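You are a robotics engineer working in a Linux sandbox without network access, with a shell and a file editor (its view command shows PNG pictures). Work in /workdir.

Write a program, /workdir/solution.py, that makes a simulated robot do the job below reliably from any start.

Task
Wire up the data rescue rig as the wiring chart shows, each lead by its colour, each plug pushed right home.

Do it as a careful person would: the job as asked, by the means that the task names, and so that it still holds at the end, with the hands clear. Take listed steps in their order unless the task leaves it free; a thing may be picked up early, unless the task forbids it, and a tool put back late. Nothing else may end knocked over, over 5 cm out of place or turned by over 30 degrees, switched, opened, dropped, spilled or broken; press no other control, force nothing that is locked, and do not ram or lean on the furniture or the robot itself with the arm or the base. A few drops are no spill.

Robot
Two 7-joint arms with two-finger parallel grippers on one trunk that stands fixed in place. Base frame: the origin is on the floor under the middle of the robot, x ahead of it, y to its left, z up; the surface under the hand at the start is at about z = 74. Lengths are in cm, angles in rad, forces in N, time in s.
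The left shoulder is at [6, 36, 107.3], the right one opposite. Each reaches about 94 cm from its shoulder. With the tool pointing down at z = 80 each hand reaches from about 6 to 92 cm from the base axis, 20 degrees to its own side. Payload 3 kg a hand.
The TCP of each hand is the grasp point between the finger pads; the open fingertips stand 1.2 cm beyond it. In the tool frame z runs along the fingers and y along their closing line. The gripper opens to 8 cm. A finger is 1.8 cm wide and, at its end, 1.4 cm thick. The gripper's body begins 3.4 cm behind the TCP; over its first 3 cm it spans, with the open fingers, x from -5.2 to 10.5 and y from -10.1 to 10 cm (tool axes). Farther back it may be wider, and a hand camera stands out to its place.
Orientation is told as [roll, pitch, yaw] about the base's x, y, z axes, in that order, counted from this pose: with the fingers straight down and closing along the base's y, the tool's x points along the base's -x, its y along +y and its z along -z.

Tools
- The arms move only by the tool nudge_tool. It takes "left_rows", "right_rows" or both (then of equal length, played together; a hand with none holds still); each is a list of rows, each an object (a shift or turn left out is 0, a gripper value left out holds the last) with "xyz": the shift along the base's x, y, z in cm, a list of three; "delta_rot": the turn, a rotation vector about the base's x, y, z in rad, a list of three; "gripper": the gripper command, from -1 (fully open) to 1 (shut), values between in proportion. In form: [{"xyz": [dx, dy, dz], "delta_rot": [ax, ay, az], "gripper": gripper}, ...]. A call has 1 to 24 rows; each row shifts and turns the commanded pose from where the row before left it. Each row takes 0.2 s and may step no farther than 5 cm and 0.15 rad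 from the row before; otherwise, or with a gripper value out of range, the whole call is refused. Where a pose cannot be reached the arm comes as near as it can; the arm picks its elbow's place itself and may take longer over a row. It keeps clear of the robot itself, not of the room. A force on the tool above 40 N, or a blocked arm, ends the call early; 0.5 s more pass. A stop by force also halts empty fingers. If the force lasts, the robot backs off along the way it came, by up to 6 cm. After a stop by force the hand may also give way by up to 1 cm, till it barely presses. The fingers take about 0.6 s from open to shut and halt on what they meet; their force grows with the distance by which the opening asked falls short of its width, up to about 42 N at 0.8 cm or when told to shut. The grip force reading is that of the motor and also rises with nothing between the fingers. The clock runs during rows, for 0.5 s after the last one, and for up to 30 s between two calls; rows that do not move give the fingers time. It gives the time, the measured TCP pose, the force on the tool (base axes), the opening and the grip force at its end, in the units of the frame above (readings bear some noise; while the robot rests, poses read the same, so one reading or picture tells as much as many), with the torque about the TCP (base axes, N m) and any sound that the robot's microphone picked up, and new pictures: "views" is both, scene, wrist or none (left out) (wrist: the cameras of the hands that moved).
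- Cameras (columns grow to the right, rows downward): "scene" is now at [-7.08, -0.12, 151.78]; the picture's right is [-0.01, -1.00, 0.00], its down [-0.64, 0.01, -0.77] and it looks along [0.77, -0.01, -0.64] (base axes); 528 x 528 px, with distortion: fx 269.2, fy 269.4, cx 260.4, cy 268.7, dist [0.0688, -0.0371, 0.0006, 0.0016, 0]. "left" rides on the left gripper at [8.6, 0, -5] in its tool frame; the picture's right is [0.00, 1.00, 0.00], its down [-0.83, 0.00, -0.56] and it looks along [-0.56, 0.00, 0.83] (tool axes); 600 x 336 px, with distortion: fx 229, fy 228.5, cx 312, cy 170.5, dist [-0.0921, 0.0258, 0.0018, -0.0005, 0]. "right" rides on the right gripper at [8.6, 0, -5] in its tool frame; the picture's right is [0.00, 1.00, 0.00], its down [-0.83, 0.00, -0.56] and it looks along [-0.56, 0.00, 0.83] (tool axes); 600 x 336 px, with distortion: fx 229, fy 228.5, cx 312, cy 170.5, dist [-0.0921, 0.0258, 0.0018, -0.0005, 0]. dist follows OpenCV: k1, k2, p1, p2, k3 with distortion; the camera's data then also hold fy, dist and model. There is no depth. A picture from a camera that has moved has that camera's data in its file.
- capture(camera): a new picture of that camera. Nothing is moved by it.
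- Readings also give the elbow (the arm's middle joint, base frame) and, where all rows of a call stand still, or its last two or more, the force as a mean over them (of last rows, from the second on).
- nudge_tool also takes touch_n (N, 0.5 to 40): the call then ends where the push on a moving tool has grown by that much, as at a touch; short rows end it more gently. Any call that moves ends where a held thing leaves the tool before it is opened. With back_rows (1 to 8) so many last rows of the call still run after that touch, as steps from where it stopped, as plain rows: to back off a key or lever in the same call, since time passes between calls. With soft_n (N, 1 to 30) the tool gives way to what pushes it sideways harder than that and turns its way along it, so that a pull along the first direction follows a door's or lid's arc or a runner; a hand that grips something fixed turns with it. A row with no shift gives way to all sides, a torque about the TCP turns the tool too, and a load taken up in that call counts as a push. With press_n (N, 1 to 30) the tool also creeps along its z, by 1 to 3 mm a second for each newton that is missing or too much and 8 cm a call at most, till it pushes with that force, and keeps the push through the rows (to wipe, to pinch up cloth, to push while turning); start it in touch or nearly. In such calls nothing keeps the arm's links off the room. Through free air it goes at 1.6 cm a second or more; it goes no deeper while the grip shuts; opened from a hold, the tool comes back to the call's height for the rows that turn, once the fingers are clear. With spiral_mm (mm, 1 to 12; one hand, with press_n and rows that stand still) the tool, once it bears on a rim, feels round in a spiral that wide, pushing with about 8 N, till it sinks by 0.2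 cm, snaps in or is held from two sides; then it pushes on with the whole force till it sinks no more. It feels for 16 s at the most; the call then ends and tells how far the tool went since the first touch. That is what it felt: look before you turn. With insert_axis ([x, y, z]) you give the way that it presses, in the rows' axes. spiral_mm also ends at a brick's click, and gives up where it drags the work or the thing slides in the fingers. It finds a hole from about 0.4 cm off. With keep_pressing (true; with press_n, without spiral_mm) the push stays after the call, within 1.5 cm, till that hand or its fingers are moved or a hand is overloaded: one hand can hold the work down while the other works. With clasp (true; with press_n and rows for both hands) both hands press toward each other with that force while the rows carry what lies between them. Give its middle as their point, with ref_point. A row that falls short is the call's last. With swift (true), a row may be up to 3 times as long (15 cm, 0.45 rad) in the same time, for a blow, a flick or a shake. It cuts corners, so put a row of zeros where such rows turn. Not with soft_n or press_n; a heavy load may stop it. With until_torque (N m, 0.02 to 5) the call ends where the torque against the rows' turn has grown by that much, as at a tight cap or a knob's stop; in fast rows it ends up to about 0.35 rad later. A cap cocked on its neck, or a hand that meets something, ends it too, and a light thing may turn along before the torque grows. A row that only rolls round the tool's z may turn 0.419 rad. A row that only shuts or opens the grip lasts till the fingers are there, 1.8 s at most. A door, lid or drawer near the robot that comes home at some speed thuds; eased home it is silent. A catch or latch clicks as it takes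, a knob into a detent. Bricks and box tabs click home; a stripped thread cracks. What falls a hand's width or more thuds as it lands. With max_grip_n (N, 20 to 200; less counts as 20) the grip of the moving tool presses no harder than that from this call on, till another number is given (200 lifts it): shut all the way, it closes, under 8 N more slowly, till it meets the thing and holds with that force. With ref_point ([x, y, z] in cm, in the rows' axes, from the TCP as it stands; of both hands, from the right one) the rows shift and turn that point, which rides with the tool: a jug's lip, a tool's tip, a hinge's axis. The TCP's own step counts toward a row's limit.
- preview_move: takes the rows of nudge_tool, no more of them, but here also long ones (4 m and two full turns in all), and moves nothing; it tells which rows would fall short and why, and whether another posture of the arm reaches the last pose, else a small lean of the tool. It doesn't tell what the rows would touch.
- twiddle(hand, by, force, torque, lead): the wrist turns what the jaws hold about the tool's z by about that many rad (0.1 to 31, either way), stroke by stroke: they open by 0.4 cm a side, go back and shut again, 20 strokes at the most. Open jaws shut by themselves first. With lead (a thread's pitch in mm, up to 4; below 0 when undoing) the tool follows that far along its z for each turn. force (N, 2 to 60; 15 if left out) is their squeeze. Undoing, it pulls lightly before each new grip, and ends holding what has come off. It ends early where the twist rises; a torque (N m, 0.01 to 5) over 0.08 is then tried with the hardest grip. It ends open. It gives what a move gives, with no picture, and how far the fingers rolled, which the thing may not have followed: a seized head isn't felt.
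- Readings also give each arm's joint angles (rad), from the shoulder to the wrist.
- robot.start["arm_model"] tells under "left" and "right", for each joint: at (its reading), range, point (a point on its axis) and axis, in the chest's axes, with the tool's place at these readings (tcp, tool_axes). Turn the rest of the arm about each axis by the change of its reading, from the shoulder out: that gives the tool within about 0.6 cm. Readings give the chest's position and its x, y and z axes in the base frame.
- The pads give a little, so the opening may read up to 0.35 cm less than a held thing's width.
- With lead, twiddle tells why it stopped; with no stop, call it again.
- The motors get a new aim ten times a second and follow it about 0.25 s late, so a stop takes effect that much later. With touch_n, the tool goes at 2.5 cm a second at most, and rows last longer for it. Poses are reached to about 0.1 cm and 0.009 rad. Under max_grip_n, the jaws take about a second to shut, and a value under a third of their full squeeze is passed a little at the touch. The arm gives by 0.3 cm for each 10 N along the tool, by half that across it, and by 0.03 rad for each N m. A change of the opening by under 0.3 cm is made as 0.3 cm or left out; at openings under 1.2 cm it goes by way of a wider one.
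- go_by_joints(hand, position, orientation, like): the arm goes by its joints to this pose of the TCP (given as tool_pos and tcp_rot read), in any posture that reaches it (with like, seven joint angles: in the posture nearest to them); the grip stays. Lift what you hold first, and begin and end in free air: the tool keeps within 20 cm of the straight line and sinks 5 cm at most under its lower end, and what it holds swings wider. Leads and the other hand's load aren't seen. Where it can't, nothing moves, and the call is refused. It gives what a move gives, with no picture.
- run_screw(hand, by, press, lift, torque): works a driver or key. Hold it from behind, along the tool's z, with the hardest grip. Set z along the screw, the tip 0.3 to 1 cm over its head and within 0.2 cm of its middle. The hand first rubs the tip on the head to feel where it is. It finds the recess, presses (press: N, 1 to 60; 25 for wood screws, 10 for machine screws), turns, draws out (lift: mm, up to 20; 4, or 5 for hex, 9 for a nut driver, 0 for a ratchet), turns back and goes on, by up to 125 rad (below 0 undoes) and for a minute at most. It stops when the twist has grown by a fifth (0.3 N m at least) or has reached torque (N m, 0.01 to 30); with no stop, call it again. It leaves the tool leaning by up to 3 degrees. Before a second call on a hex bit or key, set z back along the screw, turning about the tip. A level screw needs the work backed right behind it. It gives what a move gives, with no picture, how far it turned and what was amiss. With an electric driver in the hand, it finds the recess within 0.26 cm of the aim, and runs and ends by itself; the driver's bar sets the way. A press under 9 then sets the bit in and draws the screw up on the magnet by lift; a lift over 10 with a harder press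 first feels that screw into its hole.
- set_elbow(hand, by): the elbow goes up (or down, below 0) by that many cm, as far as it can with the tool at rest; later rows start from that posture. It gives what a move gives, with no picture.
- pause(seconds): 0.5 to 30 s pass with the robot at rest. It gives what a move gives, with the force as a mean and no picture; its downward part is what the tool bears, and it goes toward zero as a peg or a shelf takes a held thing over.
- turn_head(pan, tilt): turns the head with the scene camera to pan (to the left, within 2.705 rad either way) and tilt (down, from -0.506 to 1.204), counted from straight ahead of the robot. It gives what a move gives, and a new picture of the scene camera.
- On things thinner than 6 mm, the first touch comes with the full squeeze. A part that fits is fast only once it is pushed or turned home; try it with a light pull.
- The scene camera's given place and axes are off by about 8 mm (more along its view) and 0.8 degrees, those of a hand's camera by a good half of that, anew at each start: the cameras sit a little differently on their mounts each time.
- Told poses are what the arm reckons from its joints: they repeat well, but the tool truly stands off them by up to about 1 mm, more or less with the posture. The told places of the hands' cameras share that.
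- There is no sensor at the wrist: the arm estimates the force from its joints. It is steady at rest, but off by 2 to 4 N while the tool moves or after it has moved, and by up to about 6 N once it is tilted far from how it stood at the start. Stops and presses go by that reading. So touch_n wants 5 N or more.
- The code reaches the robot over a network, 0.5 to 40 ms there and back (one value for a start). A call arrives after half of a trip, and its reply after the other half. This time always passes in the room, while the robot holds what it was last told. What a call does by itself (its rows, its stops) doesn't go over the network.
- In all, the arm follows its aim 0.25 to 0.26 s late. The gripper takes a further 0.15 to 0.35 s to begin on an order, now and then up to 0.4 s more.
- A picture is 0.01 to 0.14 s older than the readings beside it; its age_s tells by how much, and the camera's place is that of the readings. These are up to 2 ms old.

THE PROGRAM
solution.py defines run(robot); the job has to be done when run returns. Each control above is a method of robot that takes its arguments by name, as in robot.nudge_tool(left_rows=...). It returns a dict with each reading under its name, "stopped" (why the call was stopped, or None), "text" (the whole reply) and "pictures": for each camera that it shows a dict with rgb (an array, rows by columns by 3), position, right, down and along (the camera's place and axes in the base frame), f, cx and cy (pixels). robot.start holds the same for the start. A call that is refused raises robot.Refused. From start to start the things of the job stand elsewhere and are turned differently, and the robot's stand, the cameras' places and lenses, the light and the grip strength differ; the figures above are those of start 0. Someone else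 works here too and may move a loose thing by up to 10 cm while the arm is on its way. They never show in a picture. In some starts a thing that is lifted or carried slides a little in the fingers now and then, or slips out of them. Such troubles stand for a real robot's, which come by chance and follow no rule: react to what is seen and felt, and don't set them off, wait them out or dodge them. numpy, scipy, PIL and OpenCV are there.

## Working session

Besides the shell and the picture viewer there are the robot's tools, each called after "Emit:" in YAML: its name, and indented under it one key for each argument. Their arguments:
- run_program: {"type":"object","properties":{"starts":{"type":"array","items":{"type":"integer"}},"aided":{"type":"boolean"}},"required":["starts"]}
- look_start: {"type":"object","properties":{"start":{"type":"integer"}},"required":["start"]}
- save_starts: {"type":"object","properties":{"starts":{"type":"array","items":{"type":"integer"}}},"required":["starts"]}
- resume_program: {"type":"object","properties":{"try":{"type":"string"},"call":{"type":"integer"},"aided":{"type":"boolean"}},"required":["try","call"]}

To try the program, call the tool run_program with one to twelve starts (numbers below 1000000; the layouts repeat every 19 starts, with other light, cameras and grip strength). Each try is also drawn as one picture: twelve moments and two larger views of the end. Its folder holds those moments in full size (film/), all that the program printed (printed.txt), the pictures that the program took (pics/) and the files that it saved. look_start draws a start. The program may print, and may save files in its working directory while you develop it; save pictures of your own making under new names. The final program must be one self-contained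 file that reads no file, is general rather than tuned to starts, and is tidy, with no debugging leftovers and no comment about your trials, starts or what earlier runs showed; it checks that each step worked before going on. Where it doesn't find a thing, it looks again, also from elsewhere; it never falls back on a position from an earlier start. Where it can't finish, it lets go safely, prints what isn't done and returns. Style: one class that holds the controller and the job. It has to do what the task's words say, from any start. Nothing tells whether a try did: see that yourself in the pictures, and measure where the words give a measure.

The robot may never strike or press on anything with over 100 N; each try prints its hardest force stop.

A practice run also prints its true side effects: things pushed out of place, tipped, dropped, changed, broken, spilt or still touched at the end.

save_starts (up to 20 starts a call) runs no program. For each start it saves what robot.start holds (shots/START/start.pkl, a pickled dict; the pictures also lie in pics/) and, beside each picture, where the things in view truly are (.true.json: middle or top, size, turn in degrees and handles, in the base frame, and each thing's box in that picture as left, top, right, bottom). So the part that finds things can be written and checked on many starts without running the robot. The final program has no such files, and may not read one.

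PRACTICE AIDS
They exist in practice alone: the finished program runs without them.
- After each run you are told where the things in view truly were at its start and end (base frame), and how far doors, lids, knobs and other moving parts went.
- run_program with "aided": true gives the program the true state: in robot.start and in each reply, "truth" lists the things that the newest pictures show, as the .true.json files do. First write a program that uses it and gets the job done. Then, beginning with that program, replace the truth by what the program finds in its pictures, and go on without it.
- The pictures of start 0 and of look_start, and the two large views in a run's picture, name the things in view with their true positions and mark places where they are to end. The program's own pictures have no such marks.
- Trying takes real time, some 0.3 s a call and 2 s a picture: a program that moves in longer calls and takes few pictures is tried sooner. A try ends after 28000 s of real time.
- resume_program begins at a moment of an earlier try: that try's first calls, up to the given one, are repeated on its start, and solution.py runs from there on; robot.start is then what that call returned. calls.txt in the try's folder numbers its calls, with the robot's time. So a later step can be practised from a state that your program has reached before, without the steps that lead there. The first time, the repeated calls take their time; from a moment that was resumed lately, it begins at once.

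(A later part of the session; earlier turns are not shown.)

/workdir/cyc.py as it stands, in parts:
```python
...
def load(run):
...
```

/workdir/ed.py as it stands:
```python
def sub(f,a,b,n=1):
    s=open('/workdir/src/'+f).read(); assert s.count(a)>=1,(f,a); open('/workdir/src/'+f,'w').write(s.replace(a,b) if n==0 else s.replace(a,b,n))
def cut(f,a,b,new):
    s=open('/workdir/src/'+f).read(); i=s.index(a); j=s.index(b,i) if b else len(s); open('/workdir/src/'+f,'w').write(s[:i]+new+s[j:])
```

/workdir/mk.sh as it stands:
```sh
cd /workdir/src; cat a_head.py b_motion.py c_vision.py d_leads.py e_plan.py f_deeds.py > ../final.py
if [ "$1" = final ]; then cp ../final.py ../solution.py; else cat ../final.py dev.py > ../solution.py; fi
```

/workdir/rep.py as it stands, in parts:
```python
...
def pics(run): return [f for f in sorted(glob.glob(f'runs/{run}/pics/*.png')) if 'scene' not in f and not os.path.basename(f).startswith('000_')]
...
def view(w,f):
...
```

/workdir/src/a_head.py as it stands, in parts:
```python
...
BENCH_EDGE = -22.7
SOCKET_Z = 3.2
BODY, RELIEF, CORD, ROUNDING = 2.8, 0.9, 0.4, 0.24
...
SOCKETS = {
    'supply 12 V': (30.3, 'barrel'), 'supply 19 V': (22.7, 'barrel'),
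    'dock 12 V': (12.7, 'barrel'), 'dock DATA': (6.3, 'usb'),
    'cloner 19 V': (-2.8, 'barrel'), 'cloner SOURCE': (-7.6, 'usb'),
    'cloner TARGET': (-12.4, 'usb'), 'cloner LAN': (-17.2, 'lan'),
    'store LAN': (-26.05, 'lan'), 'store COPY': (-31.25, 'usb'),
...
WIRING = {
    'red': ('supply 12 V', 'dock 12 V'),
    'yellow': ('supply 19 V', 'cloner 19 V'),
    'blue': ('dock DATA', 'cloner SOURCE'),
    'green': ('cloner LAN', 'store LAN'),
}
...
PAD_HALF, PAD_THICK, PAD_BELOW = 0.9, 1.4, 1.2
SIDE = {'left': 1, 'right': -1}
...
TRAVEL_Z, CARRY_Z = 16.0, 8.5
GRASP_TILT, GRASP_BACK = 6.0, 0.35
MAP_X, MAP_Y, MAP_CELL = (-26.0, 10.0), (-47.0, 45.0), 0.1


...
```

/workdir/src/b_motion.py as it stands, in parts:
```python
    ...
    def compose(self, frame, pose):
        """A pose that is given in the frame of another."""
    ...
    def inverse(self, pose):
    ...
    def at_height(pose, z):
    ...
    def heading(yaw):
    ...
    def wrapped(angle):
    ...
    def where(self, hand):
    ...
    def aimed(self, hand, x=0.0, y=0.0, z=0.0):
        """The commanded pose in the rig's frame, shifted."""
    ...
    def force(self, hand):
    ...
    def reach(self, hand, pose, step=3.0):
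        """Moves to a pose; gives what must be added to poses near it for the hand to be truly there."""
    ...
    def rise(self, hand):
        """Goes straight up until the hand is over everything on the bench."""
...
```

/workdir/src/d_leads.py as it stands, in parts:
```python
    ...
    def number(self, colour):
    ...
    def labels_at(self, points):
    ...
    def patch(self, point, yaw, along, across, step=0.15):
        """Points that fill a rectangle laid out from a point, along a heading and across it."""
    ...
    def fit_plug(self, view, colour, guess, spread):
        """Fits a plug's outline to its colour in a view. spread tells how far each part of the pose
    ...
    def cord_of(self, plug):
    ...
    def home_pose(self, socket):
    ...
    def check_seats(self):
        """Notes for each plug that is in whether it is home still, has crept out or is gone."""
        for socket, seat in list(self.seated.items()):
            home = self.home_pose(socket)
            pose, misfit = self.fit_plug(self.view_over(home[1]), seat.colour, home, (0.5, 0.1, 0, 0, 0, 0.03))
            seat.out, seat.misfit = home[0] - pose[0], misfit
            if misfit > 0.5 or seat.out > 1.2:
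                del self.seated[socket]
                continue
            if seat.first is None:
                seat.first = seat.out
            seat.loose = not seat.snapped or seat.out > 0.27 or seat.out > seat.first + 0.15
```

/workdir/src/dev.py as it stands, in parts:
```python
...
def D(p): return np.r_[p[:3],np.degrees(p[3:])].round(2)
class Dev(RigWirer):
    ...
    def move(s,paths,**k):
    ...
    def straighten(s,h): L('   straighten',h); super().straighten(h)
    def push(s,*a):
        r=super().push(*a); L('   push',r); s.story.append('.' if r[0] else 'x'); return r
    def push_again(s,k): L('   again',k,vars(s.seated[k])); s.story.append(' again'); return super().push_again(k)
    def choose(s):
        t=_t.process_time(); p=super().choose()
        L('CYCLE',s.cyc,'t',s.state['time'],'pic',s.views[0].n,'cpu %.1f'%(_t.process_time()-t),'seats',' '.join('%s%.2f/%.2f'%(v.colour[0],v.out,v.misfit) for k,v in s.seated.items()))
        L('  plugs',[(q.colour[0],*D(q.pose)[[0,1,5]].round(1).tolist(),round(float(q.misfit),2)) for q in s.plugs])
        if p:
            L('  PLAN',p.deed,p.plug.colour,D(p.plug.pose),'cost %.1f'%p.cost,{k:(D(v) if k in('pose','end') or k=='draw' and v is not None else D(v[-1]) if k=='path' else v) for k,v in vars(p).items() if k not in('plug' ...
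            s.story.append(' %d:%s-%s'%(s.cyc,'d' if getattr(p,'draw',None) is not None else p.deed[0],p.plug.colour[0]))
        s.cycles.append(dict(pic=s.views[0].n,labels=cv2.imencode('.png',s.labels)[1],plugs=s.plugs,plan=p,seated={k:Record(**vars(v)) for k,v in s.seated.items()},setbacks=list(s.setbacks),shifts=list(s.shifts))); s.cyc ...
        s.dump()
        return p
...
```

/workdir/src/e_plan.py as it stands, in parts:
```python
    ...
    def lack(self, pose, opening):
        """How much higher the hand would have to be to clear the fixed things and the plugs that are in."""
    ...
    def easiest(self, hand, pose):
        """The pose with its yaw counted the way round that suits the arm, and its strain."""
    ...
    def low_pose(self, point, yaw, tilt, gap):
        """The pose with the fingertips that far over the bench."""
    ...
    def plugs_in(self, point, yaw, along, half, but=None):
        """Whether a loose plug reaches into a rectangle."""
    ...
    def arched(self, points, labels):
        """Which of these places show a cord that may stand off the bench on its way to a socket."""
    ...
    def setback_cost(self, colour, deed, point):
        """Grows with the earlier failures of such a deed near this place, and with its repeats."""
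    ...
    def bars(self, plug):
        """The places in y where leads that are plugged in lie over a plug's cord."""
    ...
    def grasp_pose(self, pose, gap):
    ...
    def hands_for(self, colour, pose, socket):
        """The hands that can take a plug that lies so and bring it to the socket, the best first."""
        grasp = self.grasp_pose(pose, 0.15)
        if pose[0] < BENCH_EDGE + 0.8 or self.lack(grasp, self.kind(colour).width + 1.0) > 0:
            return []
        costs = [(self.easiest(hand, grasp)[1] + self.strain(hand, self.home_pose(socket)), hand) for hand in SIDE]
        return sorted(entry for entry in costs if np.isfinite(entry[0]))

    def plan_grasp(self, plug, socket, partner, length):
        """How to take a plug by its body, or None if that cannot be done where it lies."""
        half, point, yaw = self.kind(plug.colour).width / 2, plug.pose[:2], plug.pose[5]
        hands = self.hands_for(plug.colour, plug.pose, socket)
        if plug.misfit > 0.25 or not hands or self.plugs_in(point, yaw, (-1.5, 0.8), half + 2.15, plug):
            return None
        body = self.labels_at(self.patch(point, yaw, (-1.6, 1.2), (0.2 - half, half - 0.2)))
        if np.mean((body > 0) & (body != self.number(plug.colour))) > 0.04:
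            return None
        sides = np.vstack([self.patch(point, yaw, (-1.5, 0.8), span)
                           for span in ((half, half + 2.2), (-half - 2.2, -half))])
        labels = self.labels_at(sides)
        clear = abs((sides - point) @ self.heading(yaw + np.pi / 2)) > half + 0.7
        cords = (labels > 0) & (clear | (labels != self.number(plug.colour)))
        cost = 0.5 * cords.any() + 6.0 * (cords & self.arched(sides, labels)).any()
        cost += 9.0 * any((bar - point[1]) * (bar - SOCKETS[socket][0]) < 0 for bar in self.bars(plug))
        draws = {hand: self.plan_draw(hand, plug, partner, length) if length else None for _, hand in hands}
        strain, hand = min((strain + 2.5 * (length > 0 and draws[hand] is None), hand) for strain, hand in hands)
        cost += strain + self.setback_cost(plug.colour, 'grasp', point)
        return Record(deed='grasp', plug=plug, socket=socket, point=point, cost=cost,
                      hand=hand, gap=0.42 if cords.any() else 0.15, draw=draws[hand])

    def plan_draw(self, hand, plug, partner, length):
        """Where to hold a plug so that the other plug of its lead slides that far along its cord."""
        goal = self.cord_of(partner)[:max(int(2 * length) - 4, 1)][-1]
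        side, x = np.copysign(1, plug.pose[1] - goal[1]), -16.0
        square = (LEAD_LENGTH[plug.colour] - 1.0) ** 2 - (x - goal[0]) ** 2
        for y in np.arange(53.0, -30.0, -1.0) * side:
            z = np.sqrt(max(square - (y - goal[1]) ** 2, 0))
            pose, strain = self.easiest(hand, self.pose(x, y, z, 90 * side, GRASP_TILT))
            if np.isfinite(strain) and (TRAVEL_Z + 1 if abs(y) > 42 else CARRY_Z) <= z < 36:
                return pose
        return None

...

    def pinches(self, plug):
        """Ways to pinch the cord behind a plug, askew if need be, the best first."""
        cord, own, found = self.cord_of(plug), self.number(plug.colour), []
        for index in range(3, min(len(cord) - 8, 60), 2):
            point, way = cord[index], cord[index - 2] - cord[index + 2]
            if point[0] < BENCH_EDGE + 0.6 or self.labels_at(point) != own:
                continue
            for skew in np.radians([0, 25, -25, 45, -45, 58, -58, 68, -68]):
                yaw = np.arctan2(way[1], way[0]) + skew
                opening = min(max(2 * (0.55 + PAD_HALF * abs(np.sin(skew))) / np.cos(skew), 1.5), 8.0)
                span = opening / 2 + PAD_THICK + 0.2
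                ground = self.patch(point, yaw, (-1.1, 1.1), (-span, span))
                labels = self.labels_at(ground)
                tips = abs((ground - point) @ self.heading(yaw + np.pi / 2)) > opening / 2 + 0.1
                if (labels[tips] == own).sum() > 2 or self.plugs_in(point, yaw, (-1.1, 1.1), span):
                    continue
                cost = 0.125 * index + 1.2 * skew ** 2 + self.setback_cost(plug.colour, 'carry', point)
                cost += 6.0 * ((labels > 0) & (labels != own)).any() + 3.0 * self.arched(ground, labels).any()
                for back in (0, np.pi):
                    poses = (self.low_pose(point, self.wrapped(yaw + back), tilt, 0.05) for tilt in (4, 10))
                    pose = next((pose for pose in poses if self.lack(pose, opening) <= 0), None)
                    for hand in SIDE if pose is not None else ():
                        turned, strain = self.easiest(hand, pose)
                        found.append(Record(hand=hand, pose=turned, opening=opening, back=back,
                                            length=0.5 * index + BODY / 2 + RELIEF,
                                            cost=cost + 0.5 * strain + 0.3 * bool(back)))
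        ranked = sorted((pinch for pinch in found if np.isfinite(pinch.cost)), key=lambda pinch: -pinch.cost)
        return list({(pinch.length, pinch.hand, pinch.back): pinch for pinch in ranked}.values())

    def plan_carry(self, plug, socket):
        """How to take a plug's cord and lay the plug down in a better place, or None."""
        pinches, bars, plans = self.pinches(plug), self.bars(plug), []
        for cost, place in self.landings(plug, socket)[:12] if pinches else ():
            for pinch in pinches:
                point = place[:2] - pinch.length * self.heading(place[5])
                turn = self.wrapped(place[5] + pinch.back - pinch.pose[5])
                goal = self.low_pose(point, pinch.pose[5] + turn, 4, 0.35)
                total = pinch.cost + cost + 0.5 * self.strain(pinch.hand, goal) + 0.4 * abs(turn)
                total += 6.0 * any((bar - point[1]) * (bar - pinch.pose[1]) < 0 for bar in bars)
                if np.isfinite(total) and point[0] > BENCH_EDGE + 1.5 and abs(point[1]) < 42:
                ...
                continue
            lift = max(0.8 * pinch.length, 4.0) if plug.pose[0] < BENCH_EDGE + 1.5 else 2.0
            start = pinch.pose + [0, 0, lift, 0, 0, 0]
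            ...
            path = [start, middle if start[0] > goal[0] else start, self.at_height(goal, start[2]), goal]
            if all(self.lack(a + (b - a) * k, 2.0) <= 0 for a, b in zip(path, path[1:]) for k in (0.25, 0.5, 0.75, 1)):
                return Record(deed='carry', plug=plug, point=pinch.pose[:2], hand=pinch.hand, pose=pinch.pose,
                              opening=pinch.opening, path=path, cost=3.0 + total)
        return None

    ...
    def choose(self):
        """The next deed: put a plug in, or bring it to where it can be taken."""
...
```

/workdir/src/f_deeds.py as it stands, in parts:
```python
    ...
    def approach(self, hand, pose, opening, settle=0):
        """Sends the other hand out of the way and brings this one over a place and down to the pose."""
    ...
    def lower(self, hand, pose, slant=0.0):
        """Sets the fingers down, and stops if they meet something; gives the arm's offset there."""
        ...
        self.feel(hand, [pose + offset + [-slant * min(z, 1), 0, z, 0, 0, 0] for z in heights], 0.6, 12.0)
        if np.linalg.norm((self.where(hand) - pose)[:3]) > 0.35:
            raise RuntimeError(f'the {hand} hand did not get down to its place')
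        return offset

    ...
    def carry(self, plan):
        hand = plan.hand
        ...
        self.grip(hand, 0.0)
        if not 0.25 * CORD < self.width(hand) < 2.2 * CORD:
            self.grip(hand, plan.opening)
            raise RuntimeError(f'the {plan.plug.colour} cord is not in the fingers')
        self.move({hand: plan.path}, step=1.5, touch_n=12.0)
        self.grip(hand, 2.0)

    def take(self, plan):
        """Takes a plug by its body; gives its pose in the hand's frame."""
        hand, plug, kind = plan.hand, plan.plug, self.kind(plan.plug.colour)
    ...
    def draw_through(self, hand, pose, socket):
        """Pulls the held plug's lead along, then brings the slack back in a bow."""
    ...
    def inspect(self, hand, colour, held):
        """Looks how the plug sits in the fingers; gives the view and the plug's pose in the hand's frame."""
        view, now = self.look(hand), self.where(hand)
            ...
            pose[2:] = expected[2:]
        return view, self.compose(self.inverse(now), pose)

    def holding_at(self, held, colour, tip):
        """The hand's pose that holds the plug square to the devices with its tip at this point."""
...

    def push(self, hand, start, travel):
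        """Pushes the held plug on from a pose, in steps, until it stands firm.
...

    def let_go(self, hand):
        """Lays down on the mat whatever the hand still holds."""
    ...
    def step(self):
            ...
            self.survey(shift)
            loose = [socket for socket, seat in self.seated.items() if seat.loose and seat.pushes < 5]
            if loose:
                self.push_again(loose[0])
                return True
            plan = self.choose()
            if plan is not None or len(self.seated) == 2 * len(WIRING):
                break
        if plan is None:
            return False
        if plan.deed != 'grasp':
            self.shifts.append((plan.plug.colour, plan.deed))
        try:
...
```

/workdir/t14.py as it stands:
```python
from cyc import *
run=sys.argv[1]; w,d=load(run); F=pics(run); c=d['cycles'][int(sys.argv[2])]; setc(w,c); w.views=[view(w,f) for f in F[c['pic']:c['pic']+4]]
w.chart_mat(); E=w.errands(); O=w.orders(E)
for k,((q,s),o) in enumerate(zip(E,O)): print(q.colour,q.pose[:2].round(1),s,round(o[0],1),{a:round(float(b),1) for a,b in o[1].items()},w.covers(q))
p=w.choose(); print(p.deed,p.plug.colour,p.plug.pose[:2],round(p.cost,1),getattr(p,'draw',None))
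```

View /workdir/v/cyc.png

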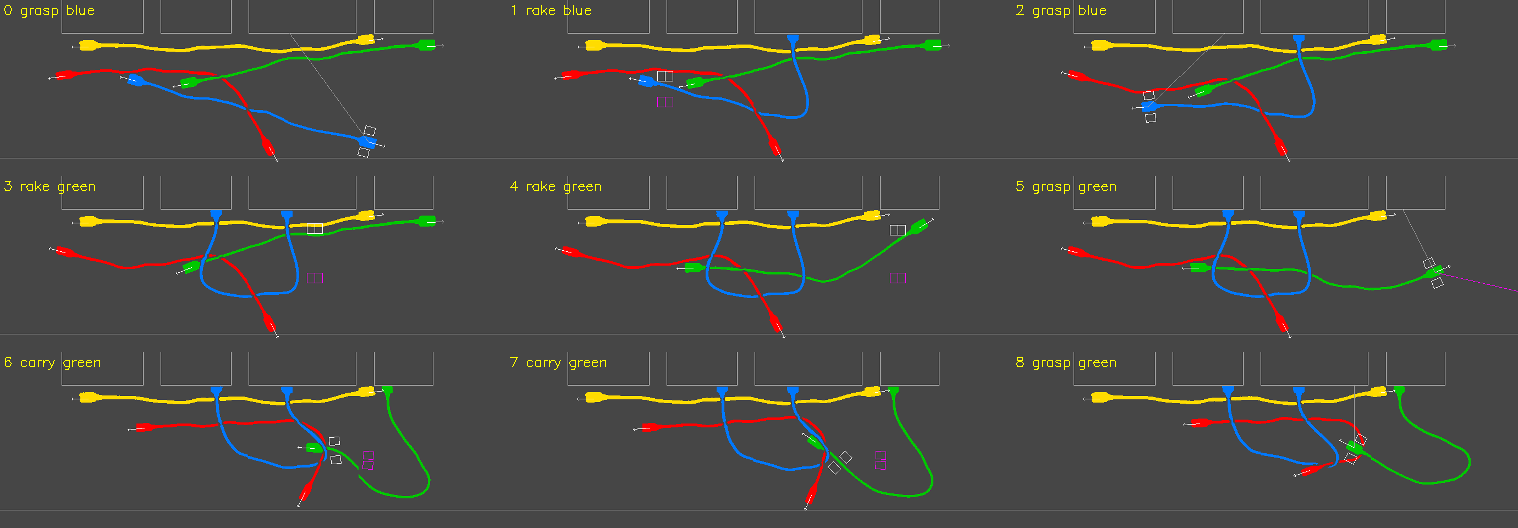

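```bash
cd /workdir && cat > t17.py <<'EOF'
import glob,re,sys,numpy as np
R=[]
for f in sorted(sum([glob.glob(f'runs/{p}*/log.txt') for p in sys.argv[1:]],[])):
    L=open(f).read().split('\n')
    for i,l in enumerate(L):
        if l.startswith('   socket'):
            sock=' '.join(l.split()[1:3]); seen=None if 'None' in l else np.array(re.search(r'\[(.*)\]',l)[1].split(),float)
            P=[]
            for m in L[i+1:]:
                if m.startswith('   push') or 'TROUBLE' in m: break
                g=re.findall(r'\[(.*?)\]',m)
                if len(g)>=3: P.append(np.r_[np.array(g[0].split(),float)[:3],np.array(g[1].split(),float),np.array(g[2].split(),float)]); hand=m.split()[1]
            if 'True' in m and len(P)>3:
                P=np.array(P); R.append((sock,hand,P[-1,1]-P[1,1],P[-1,2]-P[1,2],*(seen[1:] if seen is not None else (np.nan,np.nan)),P[2,1]-P[1,1],P[2,2]-P[1,2]))
import collections
for key in (0,1):
  for k in sorted({r[key] for r in R}):
    a=np.array([r[2:] for r in R if r[key]==k]); print(k,len(a),'dy,dz,seen y,z,first dy,dz',np.nanmean(a,0).round(2),np.nanstd(a,0).round(2))
EOF
python t17.py 012 013
```

```text
cloner 19 17 dy,dz,seen y,z,first dy,dz [ 0.02 -0.05  0.02  0.01  0.03 -0.03] [0.04 0.08 0.03 0.02 0.05 0.04]
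cloner LAN 18 dy,dz,seen y,z,first dy,dz [-0.   -0.05  0.03  0.01 -0.01 -0.04] [0.04 0.04 0.02 0.01 0.03 0.05]
cloner SOURCE 17 dy,dz,seen y,z,first dy,dz [ 0.01 -0.01  0.02  0.02  0.01 -0.  ] [0.04 0.05 0.02 0.02 0.04 0.05]
dock 12 18 dy,dz,seen y,z,first dy,dz [ 0.03 -0.02  0.    0.01  0.03 -0.01] [0.05 0.05 0.01 0.01 0.04 0.06]
dock DATA 17 dy,dz,seen y,z,first dy,dz [ 0.01 -0.03  0.02 -0.   -0.01 -0.02] [0.05 0.05 0.03 0.02 0.04 0.05]
store LAN 18 dy,dz,seen y,z,first dy,dz [ 0.01 -0.03 -0.02  0.    0.01 -0.03] [0.05 0.05 0.02 0.04 0.04 0.05]
supply 12 18 dy,dz,seen y,z,first dy,dz [ 0.01 -0.04  0.01  0.01  0.01 -0.03] [0.02 0.05 0.02 0.02 0.03 0.04]
supply 19 18 dy,dz,seen y,z,first dy,dz [ 0.   -0.01  0.    0.01 -0.01 -0.02] [0.04 0.04 0.01 0.01 0.04 0.04]
left 85 dy,dz,seen y,z,first dy,dz [ 0.01 -0.02  0.    0.01  0.01 -0.02] [0.04 0.05 0.02 0.02 0.04 0.05]
right 56 dy,dz,seen y,z,first dy,dz [ 0.01 -0.04  0.02  0.01  0.01 -0.03] [0.04 0.06 0.03 0.03 0.04 0.05]
```

```bash
cd /workdir && cat > t16.py <<'EOF'
from cyc import *
E=[]
for run in sorted(os.path.basename(r) for p in sys.argv[1:] for r in glob.glob(f'runs/{p}*')):
    w,d=load(run); F=pics(run); last=-9
    for n,col,g,p,mis,spread in d['fits']:
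        if spread[2]==0: continue
        first=n!=last+1; last=n
        if not first: continue
        v=view(w,F[n]); q,m=w.fit_plug(v,col,g,(0.5,0.1,0.4,0,0.1,0))
        e=(q[0]-g[0],q[1]-g[1],q[2]-g[2],np.degrees(q[4]-g[4]),m,'rybg'.index(col[0]),v.hand=='left')
        if abs(e[0])>0.4 or abs(e[2])>0.25 or abs(e[3])>4: print(run,n,col,np.round(e,2))
        else: E.append(e)
E=np.array(E)
for k in range(4): e=E[E[:,5]==k]; print(k,len(e),e.mean(0).round(2)[:5],e.std(0).round(2)[:5])
EOF
python t16.py 012 013
```

```text
012_start1 25 green [-0.42  0.17  0.26  3.61  0.06  3.    0.  ]
012_start1 57 blue [-0.29  0.2   0.26  2.96  0.09  2.    0.  ]
012_start1 67 blue [-0.58  0.11  0.37  4.56  0.13  2.    1.  ]
012_start1 73 red [-0.5   0.13  0.21  1.71  0.08  0.    1.  ]
012_start1 89 yellow [-0.6   0.19  0.23  1.99  0.08  1.    0.  ]
012_start1 96 yellow [ 1.17  0.11 -0.24 -2.13  0.07  1.    1.  ]
012_start2 21 yellow [-0.53  0.07  0.24  2.62  0.08  1.    1.  ]
012_start2 87 blue [-0.67  0.05  0.32  1.54  0.12  2.    1.  ]
012_start3 15 blue [-0.47  0.13  0.2   1.25  0.09  2.    1.  ]
012_start4 37 yellow [-0.6   0.1   0.33  3.77  0.08  1.    1.  ]
012_start4 57 blue [-0.42  0.13  0.28  2.15  0.13  2.    1.  ]
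012_start4 73 green [-0.39  0.15  0.27  0.98  0.07  3.    0.  ]
012_start5 51 yellow [-0.29 -0.03  0.34 -6.81  0.08  1.    0.  ]
012_start5 67 red [-0.44 -0.03  0.22  1.83  0.08  0.    1.  ]
012_start6 21 yellow [-0.39  0.02  0.27  3.63  0.07  1.    1.  ]
012_start6 61 blue [-0.41  0.01  0.3   1.03  0.11  2.    0.  ]
012_start6 75 blue [-0.63 -0.    0.43  0.76  0.1   2.    1.  ]
012_start7 21 yellow [-0.62  0.11  0.39  3.6   0.08  1.    1.  ]
012_start7 27 red [-0.44  0.11  0.23  3.61  0.09  0.    1.  ]
012_start7 41 blue [-0.48  0.08  0.21  0.47  0.11  2.    0.  ]
012_start8 15 yellow [ 0.41 -0.11 -0.07 -2.32  0.09  1.    1.  ]
012_start8 27 red [ 0.64 -0.11 -0.19 -2.62  0.1   0.    1.  ]
012_start8 33 red [ 0.95 -0.14 -0.37 -5.64  0.09  0.    1.  ]
012_start8 47 blue [-0.38  0.03  0.32  3.1   0.09  2.    0.  ]
012_start8 53 blue [-0.42  0.01  0.32  1.24  0.15  2.    1.  ]
012_start8 63 green [-0.45  0.01  0.25  2.7   0.07  3.    0.  ]
012_start8 83 green [-0.45  0.02  0.25  3.74  0.06  3.    0.  ]
013_start28 19 yellow [-0.79  0.06  0.41  3.71  0.08  1.    1.  ]
013_start28 25 yellow [-0.42  0.09  0.13  1.52  0.07  1.    0.  ]
013_start28 31 blue [-0.55  0.09  0.25  2.12  0.14  2.    0.  ]
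013_start28 45 blue [-0.56  0.08  0.3   0.03  0.13  2.    0.  ]
013_start28 76 red [-0.51  0.07  0.29  3.79  0.09  0.    1.  ]
013_start29 21 yellow [-0.61  0.07  0.34  2.78  0.07  1.    1.  ]
013_start29 31 red [-0.66  0.06  0.29  3.05  0.07  0.    1.  ]
013_start29 53 blue [-0.92  0.08  0.73 14.04  0.14  2.    1.  ]
013_start29 59 blue [-0.68  0.07  0.44  5.09  0.12  2.    1.  ]
013_start29 65 yellow [-0.39  0.08  0.27  2.23  0.07  1.    1.  ]
013_start30 27 yellow [-0.53  0.03  0.34  3.52  0.08  1.    1.  ]
013_start30 33 yellow [-0.43  0.02  0.26  3.31  0.08  1.    1.  ]
013_start30 43 blue [-0.89  0.05  0.6   3.33  0.11  2.    0.  ]
013_start30 53 blue [-0.87 -0.02  0.56  2.6   0.11  2.    1.  ]
013_start30 67 green [-0.45  0.1   0.27  4.7   0.07  3.    0.  ]
013_start30 87 green [-0.6   0.05  0.33  4.71  0.07  3.    0.  ]
013_start31 45 blue [-0.44  0.12  0.29  2.03  0.1   2.    1.  ]
013_start31 57 yellow [-0.5   0.12  0.23  2.84  0.07  1.    1.  ]
013_start31 73 red [ 0.49  0.12 -0.09 -3.76  0.08  0.    1.  ]
013_start32 51 green [-0.43  0.    0.19  3.71  0.07  3.    0.  ]
013_start32 61 blue [-0.5   0.    0.25  0.28  0.1   2.    0.  ]
013_start32 81 yellow [-0.48  0.01  0.25  3.17  0.08  1.    0.  ]
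013_start32 97 yellow [-0.63  0.05  0.36  3.21  0.07  1.    1.  ]
013_start33 21 red [-0.44  0.11  0.2   2.47  0.09  0.    1.  ]
013_start33 27 yellow [-0.42  0.05  0.22  3.08  0.08  1.    0.  ]
013_start33 33 yellow [-0.74  0.09  0.34  3.41  0.08  1.    1.  ]
013_start33 43 blue [-0.62  0.05  0.31  0.75  0.12  2.    0.  ]
013_start33 53 blue [-0.87  0.07  0.39  2.67  0.11  2.    1.  ]
013_start33 78 green [-0.48  0.03  0.21  3.57  0.07  3.    0.  ]
013_start34 27 yellow [ 0.   -0.02  0.12 -5.63  0.08  1.    1.  ]
013_start34 45 green [ 0.21  0.01 -0.33 -5.23  0.06  3.    0.  ]
013_start34 59 yellow [-0.47 -0.01  0.29  3.79  0.07  1.    1.  ]
013_start34 72 blue [-0.61 -0.01  0.34  1.07  0.11  2.    1.  ]
013_start34 86 green [-0.52  0.03  0.24  4.73  0.07  3.    0.  ]
013_start35 15 yellow [-0.52 -0.04  0.18  0.25  0.09  1.    1.  ]
013_start35 69 blue [-0.59 -0.08  0.32  0.88  0.14  2.    1.  ]
013_start35 79 blue [-1.06 -0.08  0.66 11.77  0.1   2.    1.  ]
013_start36 15 yellow [-0.42  0.06  0.19  2.13  0.08  1.    1.  ]
013_start36 27 red [ 0.07  0.06  0.02 -4.19  0.08  0.    1.  ]
013_start36 39 blue [-0.46  0.06  0.2   1.84  0.12  2.    0.  ]
013_start37 15 blue [-0.68 -0.06  0.29  1.42  0.1   2.    1.  ]
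013_start37 77 yellow [-3.77  0.36  2.26 16.84  0.29  1.    1.  ]
013_start37 87 yellow [-0.78 -0.07  0.48  9.09  0.08  1.    1.  ]
0 26 [-0.19  0.03  0.13  0.74  0.08] [0.14 0.06 0.06 1.24 0.01]
1 15 [-0.09  0.06  0.09  0.58  0.08] [0.18 0.09 0.08 1.39 0.01]
2 11 [-0.26  0.04  0.18  0.58  0.11] [0.22 0.07 0.08 1.41 0.02]
3 26 [-0.26  0.06  0.14  2.46  0.07] [0.1  0.07 0.05 0.85 0.  ]
```

```bash
cd /workdir && cat > t18.py <<'EOF'
import glob,re,sys,numpy as np
R={}
for f in sorted(sum([glob.glob(f'runs/{p}*/log.txt') for p in sys.argv[1:]],[])):
    L=open(f).read().split('\n')
    for i,l in enumerate(L):
        if l.startswith('   socket'):
            sock=l.split()[2]; kind='lan' if sock=='LAN' else 'usb' if sock in('DATA','SOURCE') else 'bar'; P=[]
            for m in L[i+1:]:
                if m.startswith('   push') or 'TROUBLE' in m: break
                g=re.findall(r'\[(.*?)\]',m)
                if len(g)>=3: P.append((float(g[0].split()[0]),-float(g[2].split()[0]),'snap' in m))
            if 'True' in m:
                P=np.array(P); d=P[2:-1,0]-P[1,0]-0.7; ld=P[2:-1,1]-P[1,1]; k=np.argmax(P[2:-1,2])
                R.setdefault(kind,[]).append((d[-1],d[np.argmax(ld>=8)],d[np.argmax(ld>=12)],ld[:k+1].max(),d[k]))
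                if abs(d[-1]-np.where(kind=='lan',1.3,0.9))>0.35: print(f[5:16],l.split()[1:3],np.round(R[kind][-1],2))
for k,a in R.items(): a=np.array(a); print(k,len(a),'home, 8N, 12N, peak, snap'); print(np.percentile(a,[0,10,50,90,100],axis=0).round(2).T.tolist())
EOF
python t18.py 012 013
```

```text
012_start1/ ['supply', '19'] [ 0.47 -0.   -0.   13.    0.47]
lan 36 home, 8N, 12N, peak, snap
[[1.24, 1.32, 1.4, 1.46, 1.56], [0.38, 0.74, 0.82, 0.97, 0.99], [0.63, 0.87, 0.93, 1.38, 1.45], [11.0, 11.0, 13.0, 15.0, 25.0], [1.15, 1.28, 1.32, 1.38, 1.55]]
usb 34 home, 8N, 12N, peak, snap
[[0.78, 0.85, 0.99, 1.09, 1.23], [0.08, 0.24, 0.38, 0.55, 0.58], [0.24, 0.4, 0.54, 0.65, 0.91], [11.0, 12.3, 14.0, 16.0, 17.0], [0.73, 0.77, 0.97, 1.07, 1.23]]
bar 71 home, 8N, 12N, peak, snap
[[0.47, 0.75, 0.91, 1.04, 1.24], [-0.0, 0.21, 0.36, 0.52, 0.71], [-0.0, 0.32, 0.43, 0.66, 1.01], [11.0, 12.0, 14.0, 16.0, 18.0], [0.47, 0.73, 0.83, 1.03, 1.22]]
```

```bash
cd /workdir && cat > e1.py <<'EOF'
from ed import *
cut('f_deeds.py',"    def push(","    def let_go(",'''    def push(self, hand, start, offset, depth, gentle=False, snapped=False):
        """Pushes the held plug on in steps until it stands firm, then eases off. At the pose start its
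        tip is at the socket's mouth; depth counts from there. A gentle push ends early where the tip
        has not entered. Gives whether the plug snapped home, and the depth reached."""
        idle, command, load = self.force(hand)[0], depth, 0.0
        while command < 3.5 and load < (19.0 if snapped else 13.0 if gentle and depth < 0.15 else 27.0):
            command += min(0.25, (30.0 - load) / STIFFNESS)
            self.move({hand: [start + offset + [command, 0, 0, 0, 0, 0]]}, settle=1, slack=2.0)
            snapped = snapped or self.heard_snap()
            load, depth = idle - self.force(hand)[0], self.where(hand)[0] - start[0]
        self.move({hand: [self.aimed(hand, x=min(8.0 - load, 0) / STIFFNESS)]}, settle=1, slack=2.0)
        return snapped or self.heard_snap(), depth

    def heard_snap(self):
        return 'snap' in str(self.state.get('heard'))

    def plug_in(self, plan):
        hand, colour, socket = plan.hand, plan.plug.colour, plan.socket
        held = self.take(plan)
        mouth = np.array([0.0, SOCKETS[socket][0], SOCKET_Z])
        ready = self.holding_at(held, colour, mouth - [4.0, 0, 0])
        if plan.draw is not None:
            self.draw_through(hand, plan.draw, socket)
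        self.move({hand: [self.at_height(self.aimed(hand), CARRY_Z), self.at_height(ready, CARRY_Z), ready]},
                  step=2.0, settle=2, touch_n=14.0)
        for up, gentle in ((0, True), (0, False), (0.2, True), (-0.2, True)):
            held = self.inspect(hand, colour, held)
            start = self.holding_at(held, colour, mouth + [0, 0, up])
            before = start - [1.5, 0, 0, 0, 0, 0]
            offset = self.reach(hand, before, step=1.5)
            self.move({hand: [before + offset + [0.6, 0, 0, 0, 0, 0]]}, step=0.3, settle=1)
            offset[1:3] += (start - self.where(hand))[1:3] / 2
            snapped, depth = self.push(hand, start, offset, -0.9, gentle)
            if snapped:
                self.grip(hand, self.kind(colour).width + 1.0)
                self.seated[socket] = Record(colour=colour, first=None, pushes=0)
                self.shifts = [entry for entry in self.shifts if entry[0] != colour]
                return
            self.move({hand: [before - [1.0, 0, 0, 0, 0, 0]]}, step=1.0, settle=2)
            held = self.compose(held, self.pose(-depth, 0, 0))
        raise RuntimeError(f'the {colour} plug does not go into {socket}')

    def press_home(self, socket):
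        """Takes hold of a plug that is in and pushes it until it stands firm."""
        seat, home = self.seated[socket], self.home_pose(socket)
        kind, out = self.kind(seat.colour), max(seat.out, 0.0)
        seat.pushes, seat.first = seat.pushes + 1, None
        grasp = self.grasp_pose(home - [out, 0, 0, 0, 0, 0], SOCKET_Z - kind.height / 2 + 0.1)
        hand = min(SIDE, key=lambda hand: self.strain(hand, grasp) + 0.01 * abs(home[1] - 25 * SIDE[hand]))
        self.approach(hand, self.at_height(grasp, 10.0), kind.width + 1.0)
        offset = self.lower(hand, grasp)
        self.grip(hand, 0.0)
        if abs(self.width(hand) - kind.width) < 0.3:
            self.push(hand, grasp - [kind.tip - out, 0, 0, 0, 0, 0], offset, kind.tip - out, snapped=out < 0.3)
        self.grip(hand, kind.width + 1.0)
        self.rise(hand)

''')
sub('f_deeds.py','''gives the view and the plug's pose in the hand's frame."""''','''gives its pose in the hand's frame."""''')
sub('f_deeds.py',"        return view, self.compose(self.inverse(now), pose)","        return self.compose(self.inverse(now), pose)")
sub('f_deeds.py',"        if np.linalg.norm((self.where(hand) - pose)[:3]) > 0.35:","        error = self.where(hand) - pose\n        if np.linalg.norm(error[:2]) > 0.35 or error[2] > 0.2:")
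sub('f_deeds.py',"""            loose = [socket for socket, seat in self.seated.items() if seat.loose and seat.pushes < 5]
            if loose:
                self.push_again(loose[0])
                return True
            plan = self.choose()
            if plan is not None or len(self.seated) == 2 * len(WIRING):
                break
""","""            complete = len(self.seated) == 2 * len(WIRING)
            doubtful = [socket for socket, seat in self.seated.items()
                        if seat.loose and seat.pushes < 6 or complete and not seat.pressed and seat.pushes < 6]
            for socket in sorted(doubtful, key=SOCKETS.get):
                self.press_home(socket)
                self.seated[socket].pressed = complete
            if doubtful:
                return True
            plan = self.choose()
            if plan is not None or complete:
                break
""")
sub('f_deeds.py',"""        if plan.deed != 'grasp':
            self.shifts""","""        for seat in self.seated.values():
            seat.pressed = False
        if plan.deed != 'grasp':
            self.shifts""")
sub('f_deeds.py',"Record(colour=colour, first=None, pushes=0)","Record(colour=colour, first=None, pushes=0, pressed=False, loose=False)")
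sub('d_leads.py',"seat.loose = not seat.snapped or seat.out","seat.loose = seat.out")
sub('a_head.py',"GRASP_TILT, GRASP_BACK = 6.0, 0.35\n","GRASP_TILT, GRASP_BACK = 6.0, 0.35\nSTIFFNESS = 32.0\n")
# carry by the body
sub('f_deeds.py',"""        if not 0.25 * CORD < self.width(hand) < 2.2 * CORD:
            self.grip(hand, plan.opening)
            raise RuntimeError(f'the {plan.plug.colour} cord is not in the fingers')
        self.move({hand: plan.path}, step=1.5, touch_n=12.0)
        self.grip(hand, 2.0)""","""        if not 0.25 * plan.width < self.width(hand) < plan.width + 0.5:
            self.grip(hand, plan.opening)
            raise RuntimeError(f'the {plan.plug.colour} lead is not in the fingers')
        self.move({hand: plan.path}, step=1.5, touch_n=12.0)
        self.grip(hand, plan.width + 1.4)""")
cut('e_plan.py',"    def plan_grasp(","    def plan_draw(",'''    def body_grip(self, plug):
        """The cost of taking a plug by its body and how far over the bench the fingertips stay; None if blocked."""
        half, point, yaw = self.kind(plug.colour).width / 2, plug.pose[:2], plug.pose[5]
        if plug.misfit > 0.25 or point[0] < BENCH_EDGE + 0.8 or self.plugs_in(point, yaw, (-1.5, 0.8), half + 2.15, plug):
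            return None
        body = self.labels_at(self.patch(point, yaw, (-1.6, 1.2), (0.2 - half, half - 0.2)))
        if np.mean((body > 0) & (body != self.number(plug.colour))) > 0.04:
            return None
        sides = np.vstack([self.patch(point, yaw, (-1.5, 0.8), span)
                           for span in ((half, half + 2.2), (-half - 2.2, -half))])
        labels = self.labels_at(sides)
        clear = abs((sides - point) @ self.heading(yaw + np.pi / 2)) > half + 0.7
        cords = (labels > 0) & (clear | (labels != self.number(plug.colour)))
        return 0.5 * cords.any() + 6.0 * (cords & self.arched(sides, labels)).any(), 0.42 if cords.any() else 0.15

    def plan_grasp(self, plug, socket, partner, length):
        """How to take a plug and put it in, drawing its partner along by that length on the way; or None."""
        point, hands, grip = plug.pose[:2], self.hands_for(plug.colour, plug.pose, socket), self.body_grip(plug)
        if not hands or grip is None:
            return None
        draws = {hand: self.plan_draw(hand, plug, partner, length) if length else None for _, hand in hands}
        strain, hand = min((strain + 2.5 * (length > 0 and draws[hand] is None), hand) for strain, hand in hands)
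        cost = grip[0] + strain + self.setback_cost(plug.colour, 'grasp', point)
        cost += 9.0 * any((bar - point[1]) * (bar - SOCKETS[socket][0]) < 0 for bar in self.bars(plug))
        return Record(deed='grasp', plug=plug, socket=socket, point=point, cost=cost,
                      hand=hand, gap=grip[1], draw=draws[hand])

''')
sub('e_plan.py',"        if pose[0] < BENCH_EDGE + 0.8 or self.lack(grasp","        if self.lack(grasp")
cut('e_plan.py',"    def pinches(","    def plan_carry(",'''    def holds(self, plug):
        """Places to hold a lead near a plug: its body, and its cord, askew if need be."""
        cord, own, grip = self.cord_of(plug), self.number(plug.colour), self.body_grip(plug)
        if grip is not None:
            width = self.kind(plug.colour).width
            yield Record(point=plug.pose[:2] - GRASP_BACK * self.heading(plug.pose[5]), yaw=plug.pose[5], width=width,
                         opening=width + 1.0, gap=grip[1], length=GRASP_BACK, cost=grip[0] + 0.5)
        for index in range(3, min(len(cord) - 8, 60), 2):
            point, way = cord[index], cord[index - 2] - cord[index + 2]
            if point[0] < BENCH_EDGE + 0.6 or self.labels_at(point) != own:
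                continue
            for skew in np.radians([0, 25, -25, 45, -45, 58, -58, 68, -68]):
                yaw = np.arctan2(way[1], way[0]) + skew
                opening = min(max(2 * (0.55 + PAD_HALF * abs(np.sin(skew))) / np.cos(skew), 1.5), 8.0)
                span = opening / 2 + PAD_THICK + 0.2
                ground = self.patch(point, yaw, (-1.1, 1.1), (-span, span))
                labels = self.labels_at(ground)
                tips = abs((ground - point) @ self.heading(yaw + np.pi / 2)) > opening / 2 + 0.1
                if (labels[tips] == own).sum() > 2 or self.plugs_in(point, yaw, (-1.1, 1.1), span):
                    continue
                cost = 0.125 * index + 1.2 * skew ** 2
                cost += 6.0 * ((labels > 0) & (labels != own)).any() + 3.0 * self.arched(ground, labels).any()
                yield Record(point=point, yaw=yaw, width=CORD, opening=opening, gap=0.05,
                             length=0.5 * index + BODY / 2 + RELIEF, cost=cost)

    def pinches(self, plug):
        """For each place to hold a lead, the best way for each hand, facing the plug or facing back."""
        found = []
        for hold in self.holds(plug):
            cost = hold.cost + self.setback_cost(plug.colour, 'carry', hold.point)
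            for back in (0, np.pi):
                poses = (self.low_pose(hold.point, self.wrapped(hold.yaw + back), tilt, hold.gap) for tilt in (4, 10))
                pose = next((pose for pose in poses if self.lack(pose, hold.opening) <= 0), None)
                for hand in SIDE if pose is not None else ():
                    turned, strain = self.easiest(hand, pose)
                    found.append(Record(hold=hold, hand=hand, pose=turned, back=back,
                                        cost=cost + 0.5 * strain + 0.3 * bool(back)))
        ranked = sorted((pinch for pinch in found if np.isfinite(pinch.cost)), key=lambda pinch: -pinch.cost)
        return list({(pinch.hold.length, pinch.hand, pinch.back): pinch for pinch in ranked}.values())

''')
sub('e_plan.py',"place[:2] - pinch.length *","place[:2] - pinch.hold.length *")
sub('e_plan.py',"pinch.pose[5] + turn, 4, 0.35)","pinch.pose[5] + turn, 4, pinch.hold.gap + 0.3)")
sub('e_plan.py',"0.8 * pinch.length, 4.0)","0.8 * pinch.hold.length, 4.0)")
sub('e_plan.py',"self.lack(a + (b - a) * k, 2.0) <= 0 for a, b in zip(path, path[1:]) for k in (0.25, 0.5, 0.75, 1)):","self.lack(a + (b - a) * k, pinch.hold.width + 1.4) <= 0\n                   for a, b in zip(path, path[1:]) for k in (0.25, 0.5, 0.75, 1)):")
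sub('e_plan.py',"opening=pinch.opening, path=path,","opening=pinch.hold.opening, width=pinch.hold.width, path=path,")
sub('e_plan.py','"""How to take a plug\'s cord and lay the plug down in a better place, or None."""','"""How to take a lead and lay its plug down in a better place, or None."""')
sub('dev.py',"""    def push(s,*a):
        r=super().push(*a); L('   push',r); s.story.append('.' if r[0] else 'x'); return r
    def push_again(s,k): L('   again',k,vars(s.seated[k])); s.story.append(' again'); return super().push_again(k)""",
"""    def push(s,*a,**k):
        L('   start push',D(a[1])); r=super().push(*a,**k); L('   push',r); s.story.append('%.2f'%(r[1]-a[3]) if k else '.' if r[0] else 'x'); return r
    def press_home(s,k): L('   again',k,vars(s.seated[k])); s.story.append(' A' if s.seated[k].loose else ' p'); return super().press_home(k)""")
sub('dev.py',"'d' if getattr(p,'draw',None) is not None else p.deed[0]","'d' if getattr(p,'draw',None) is not None else 'B' if getattr(p,'width',0)>0.5 else p.deed[0]")
EOF
python e1.py; bash mk.sh; for c in 15 17 21; do python t14.py 013_start37 $c 2>&1| tail -1; done
```

```text
carry red [-11.596   9.77 ] 5.4 None
carry red [-12.059   9.652] 7.0 None
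carry red [-17.32   -6.188] 8.1 None
```

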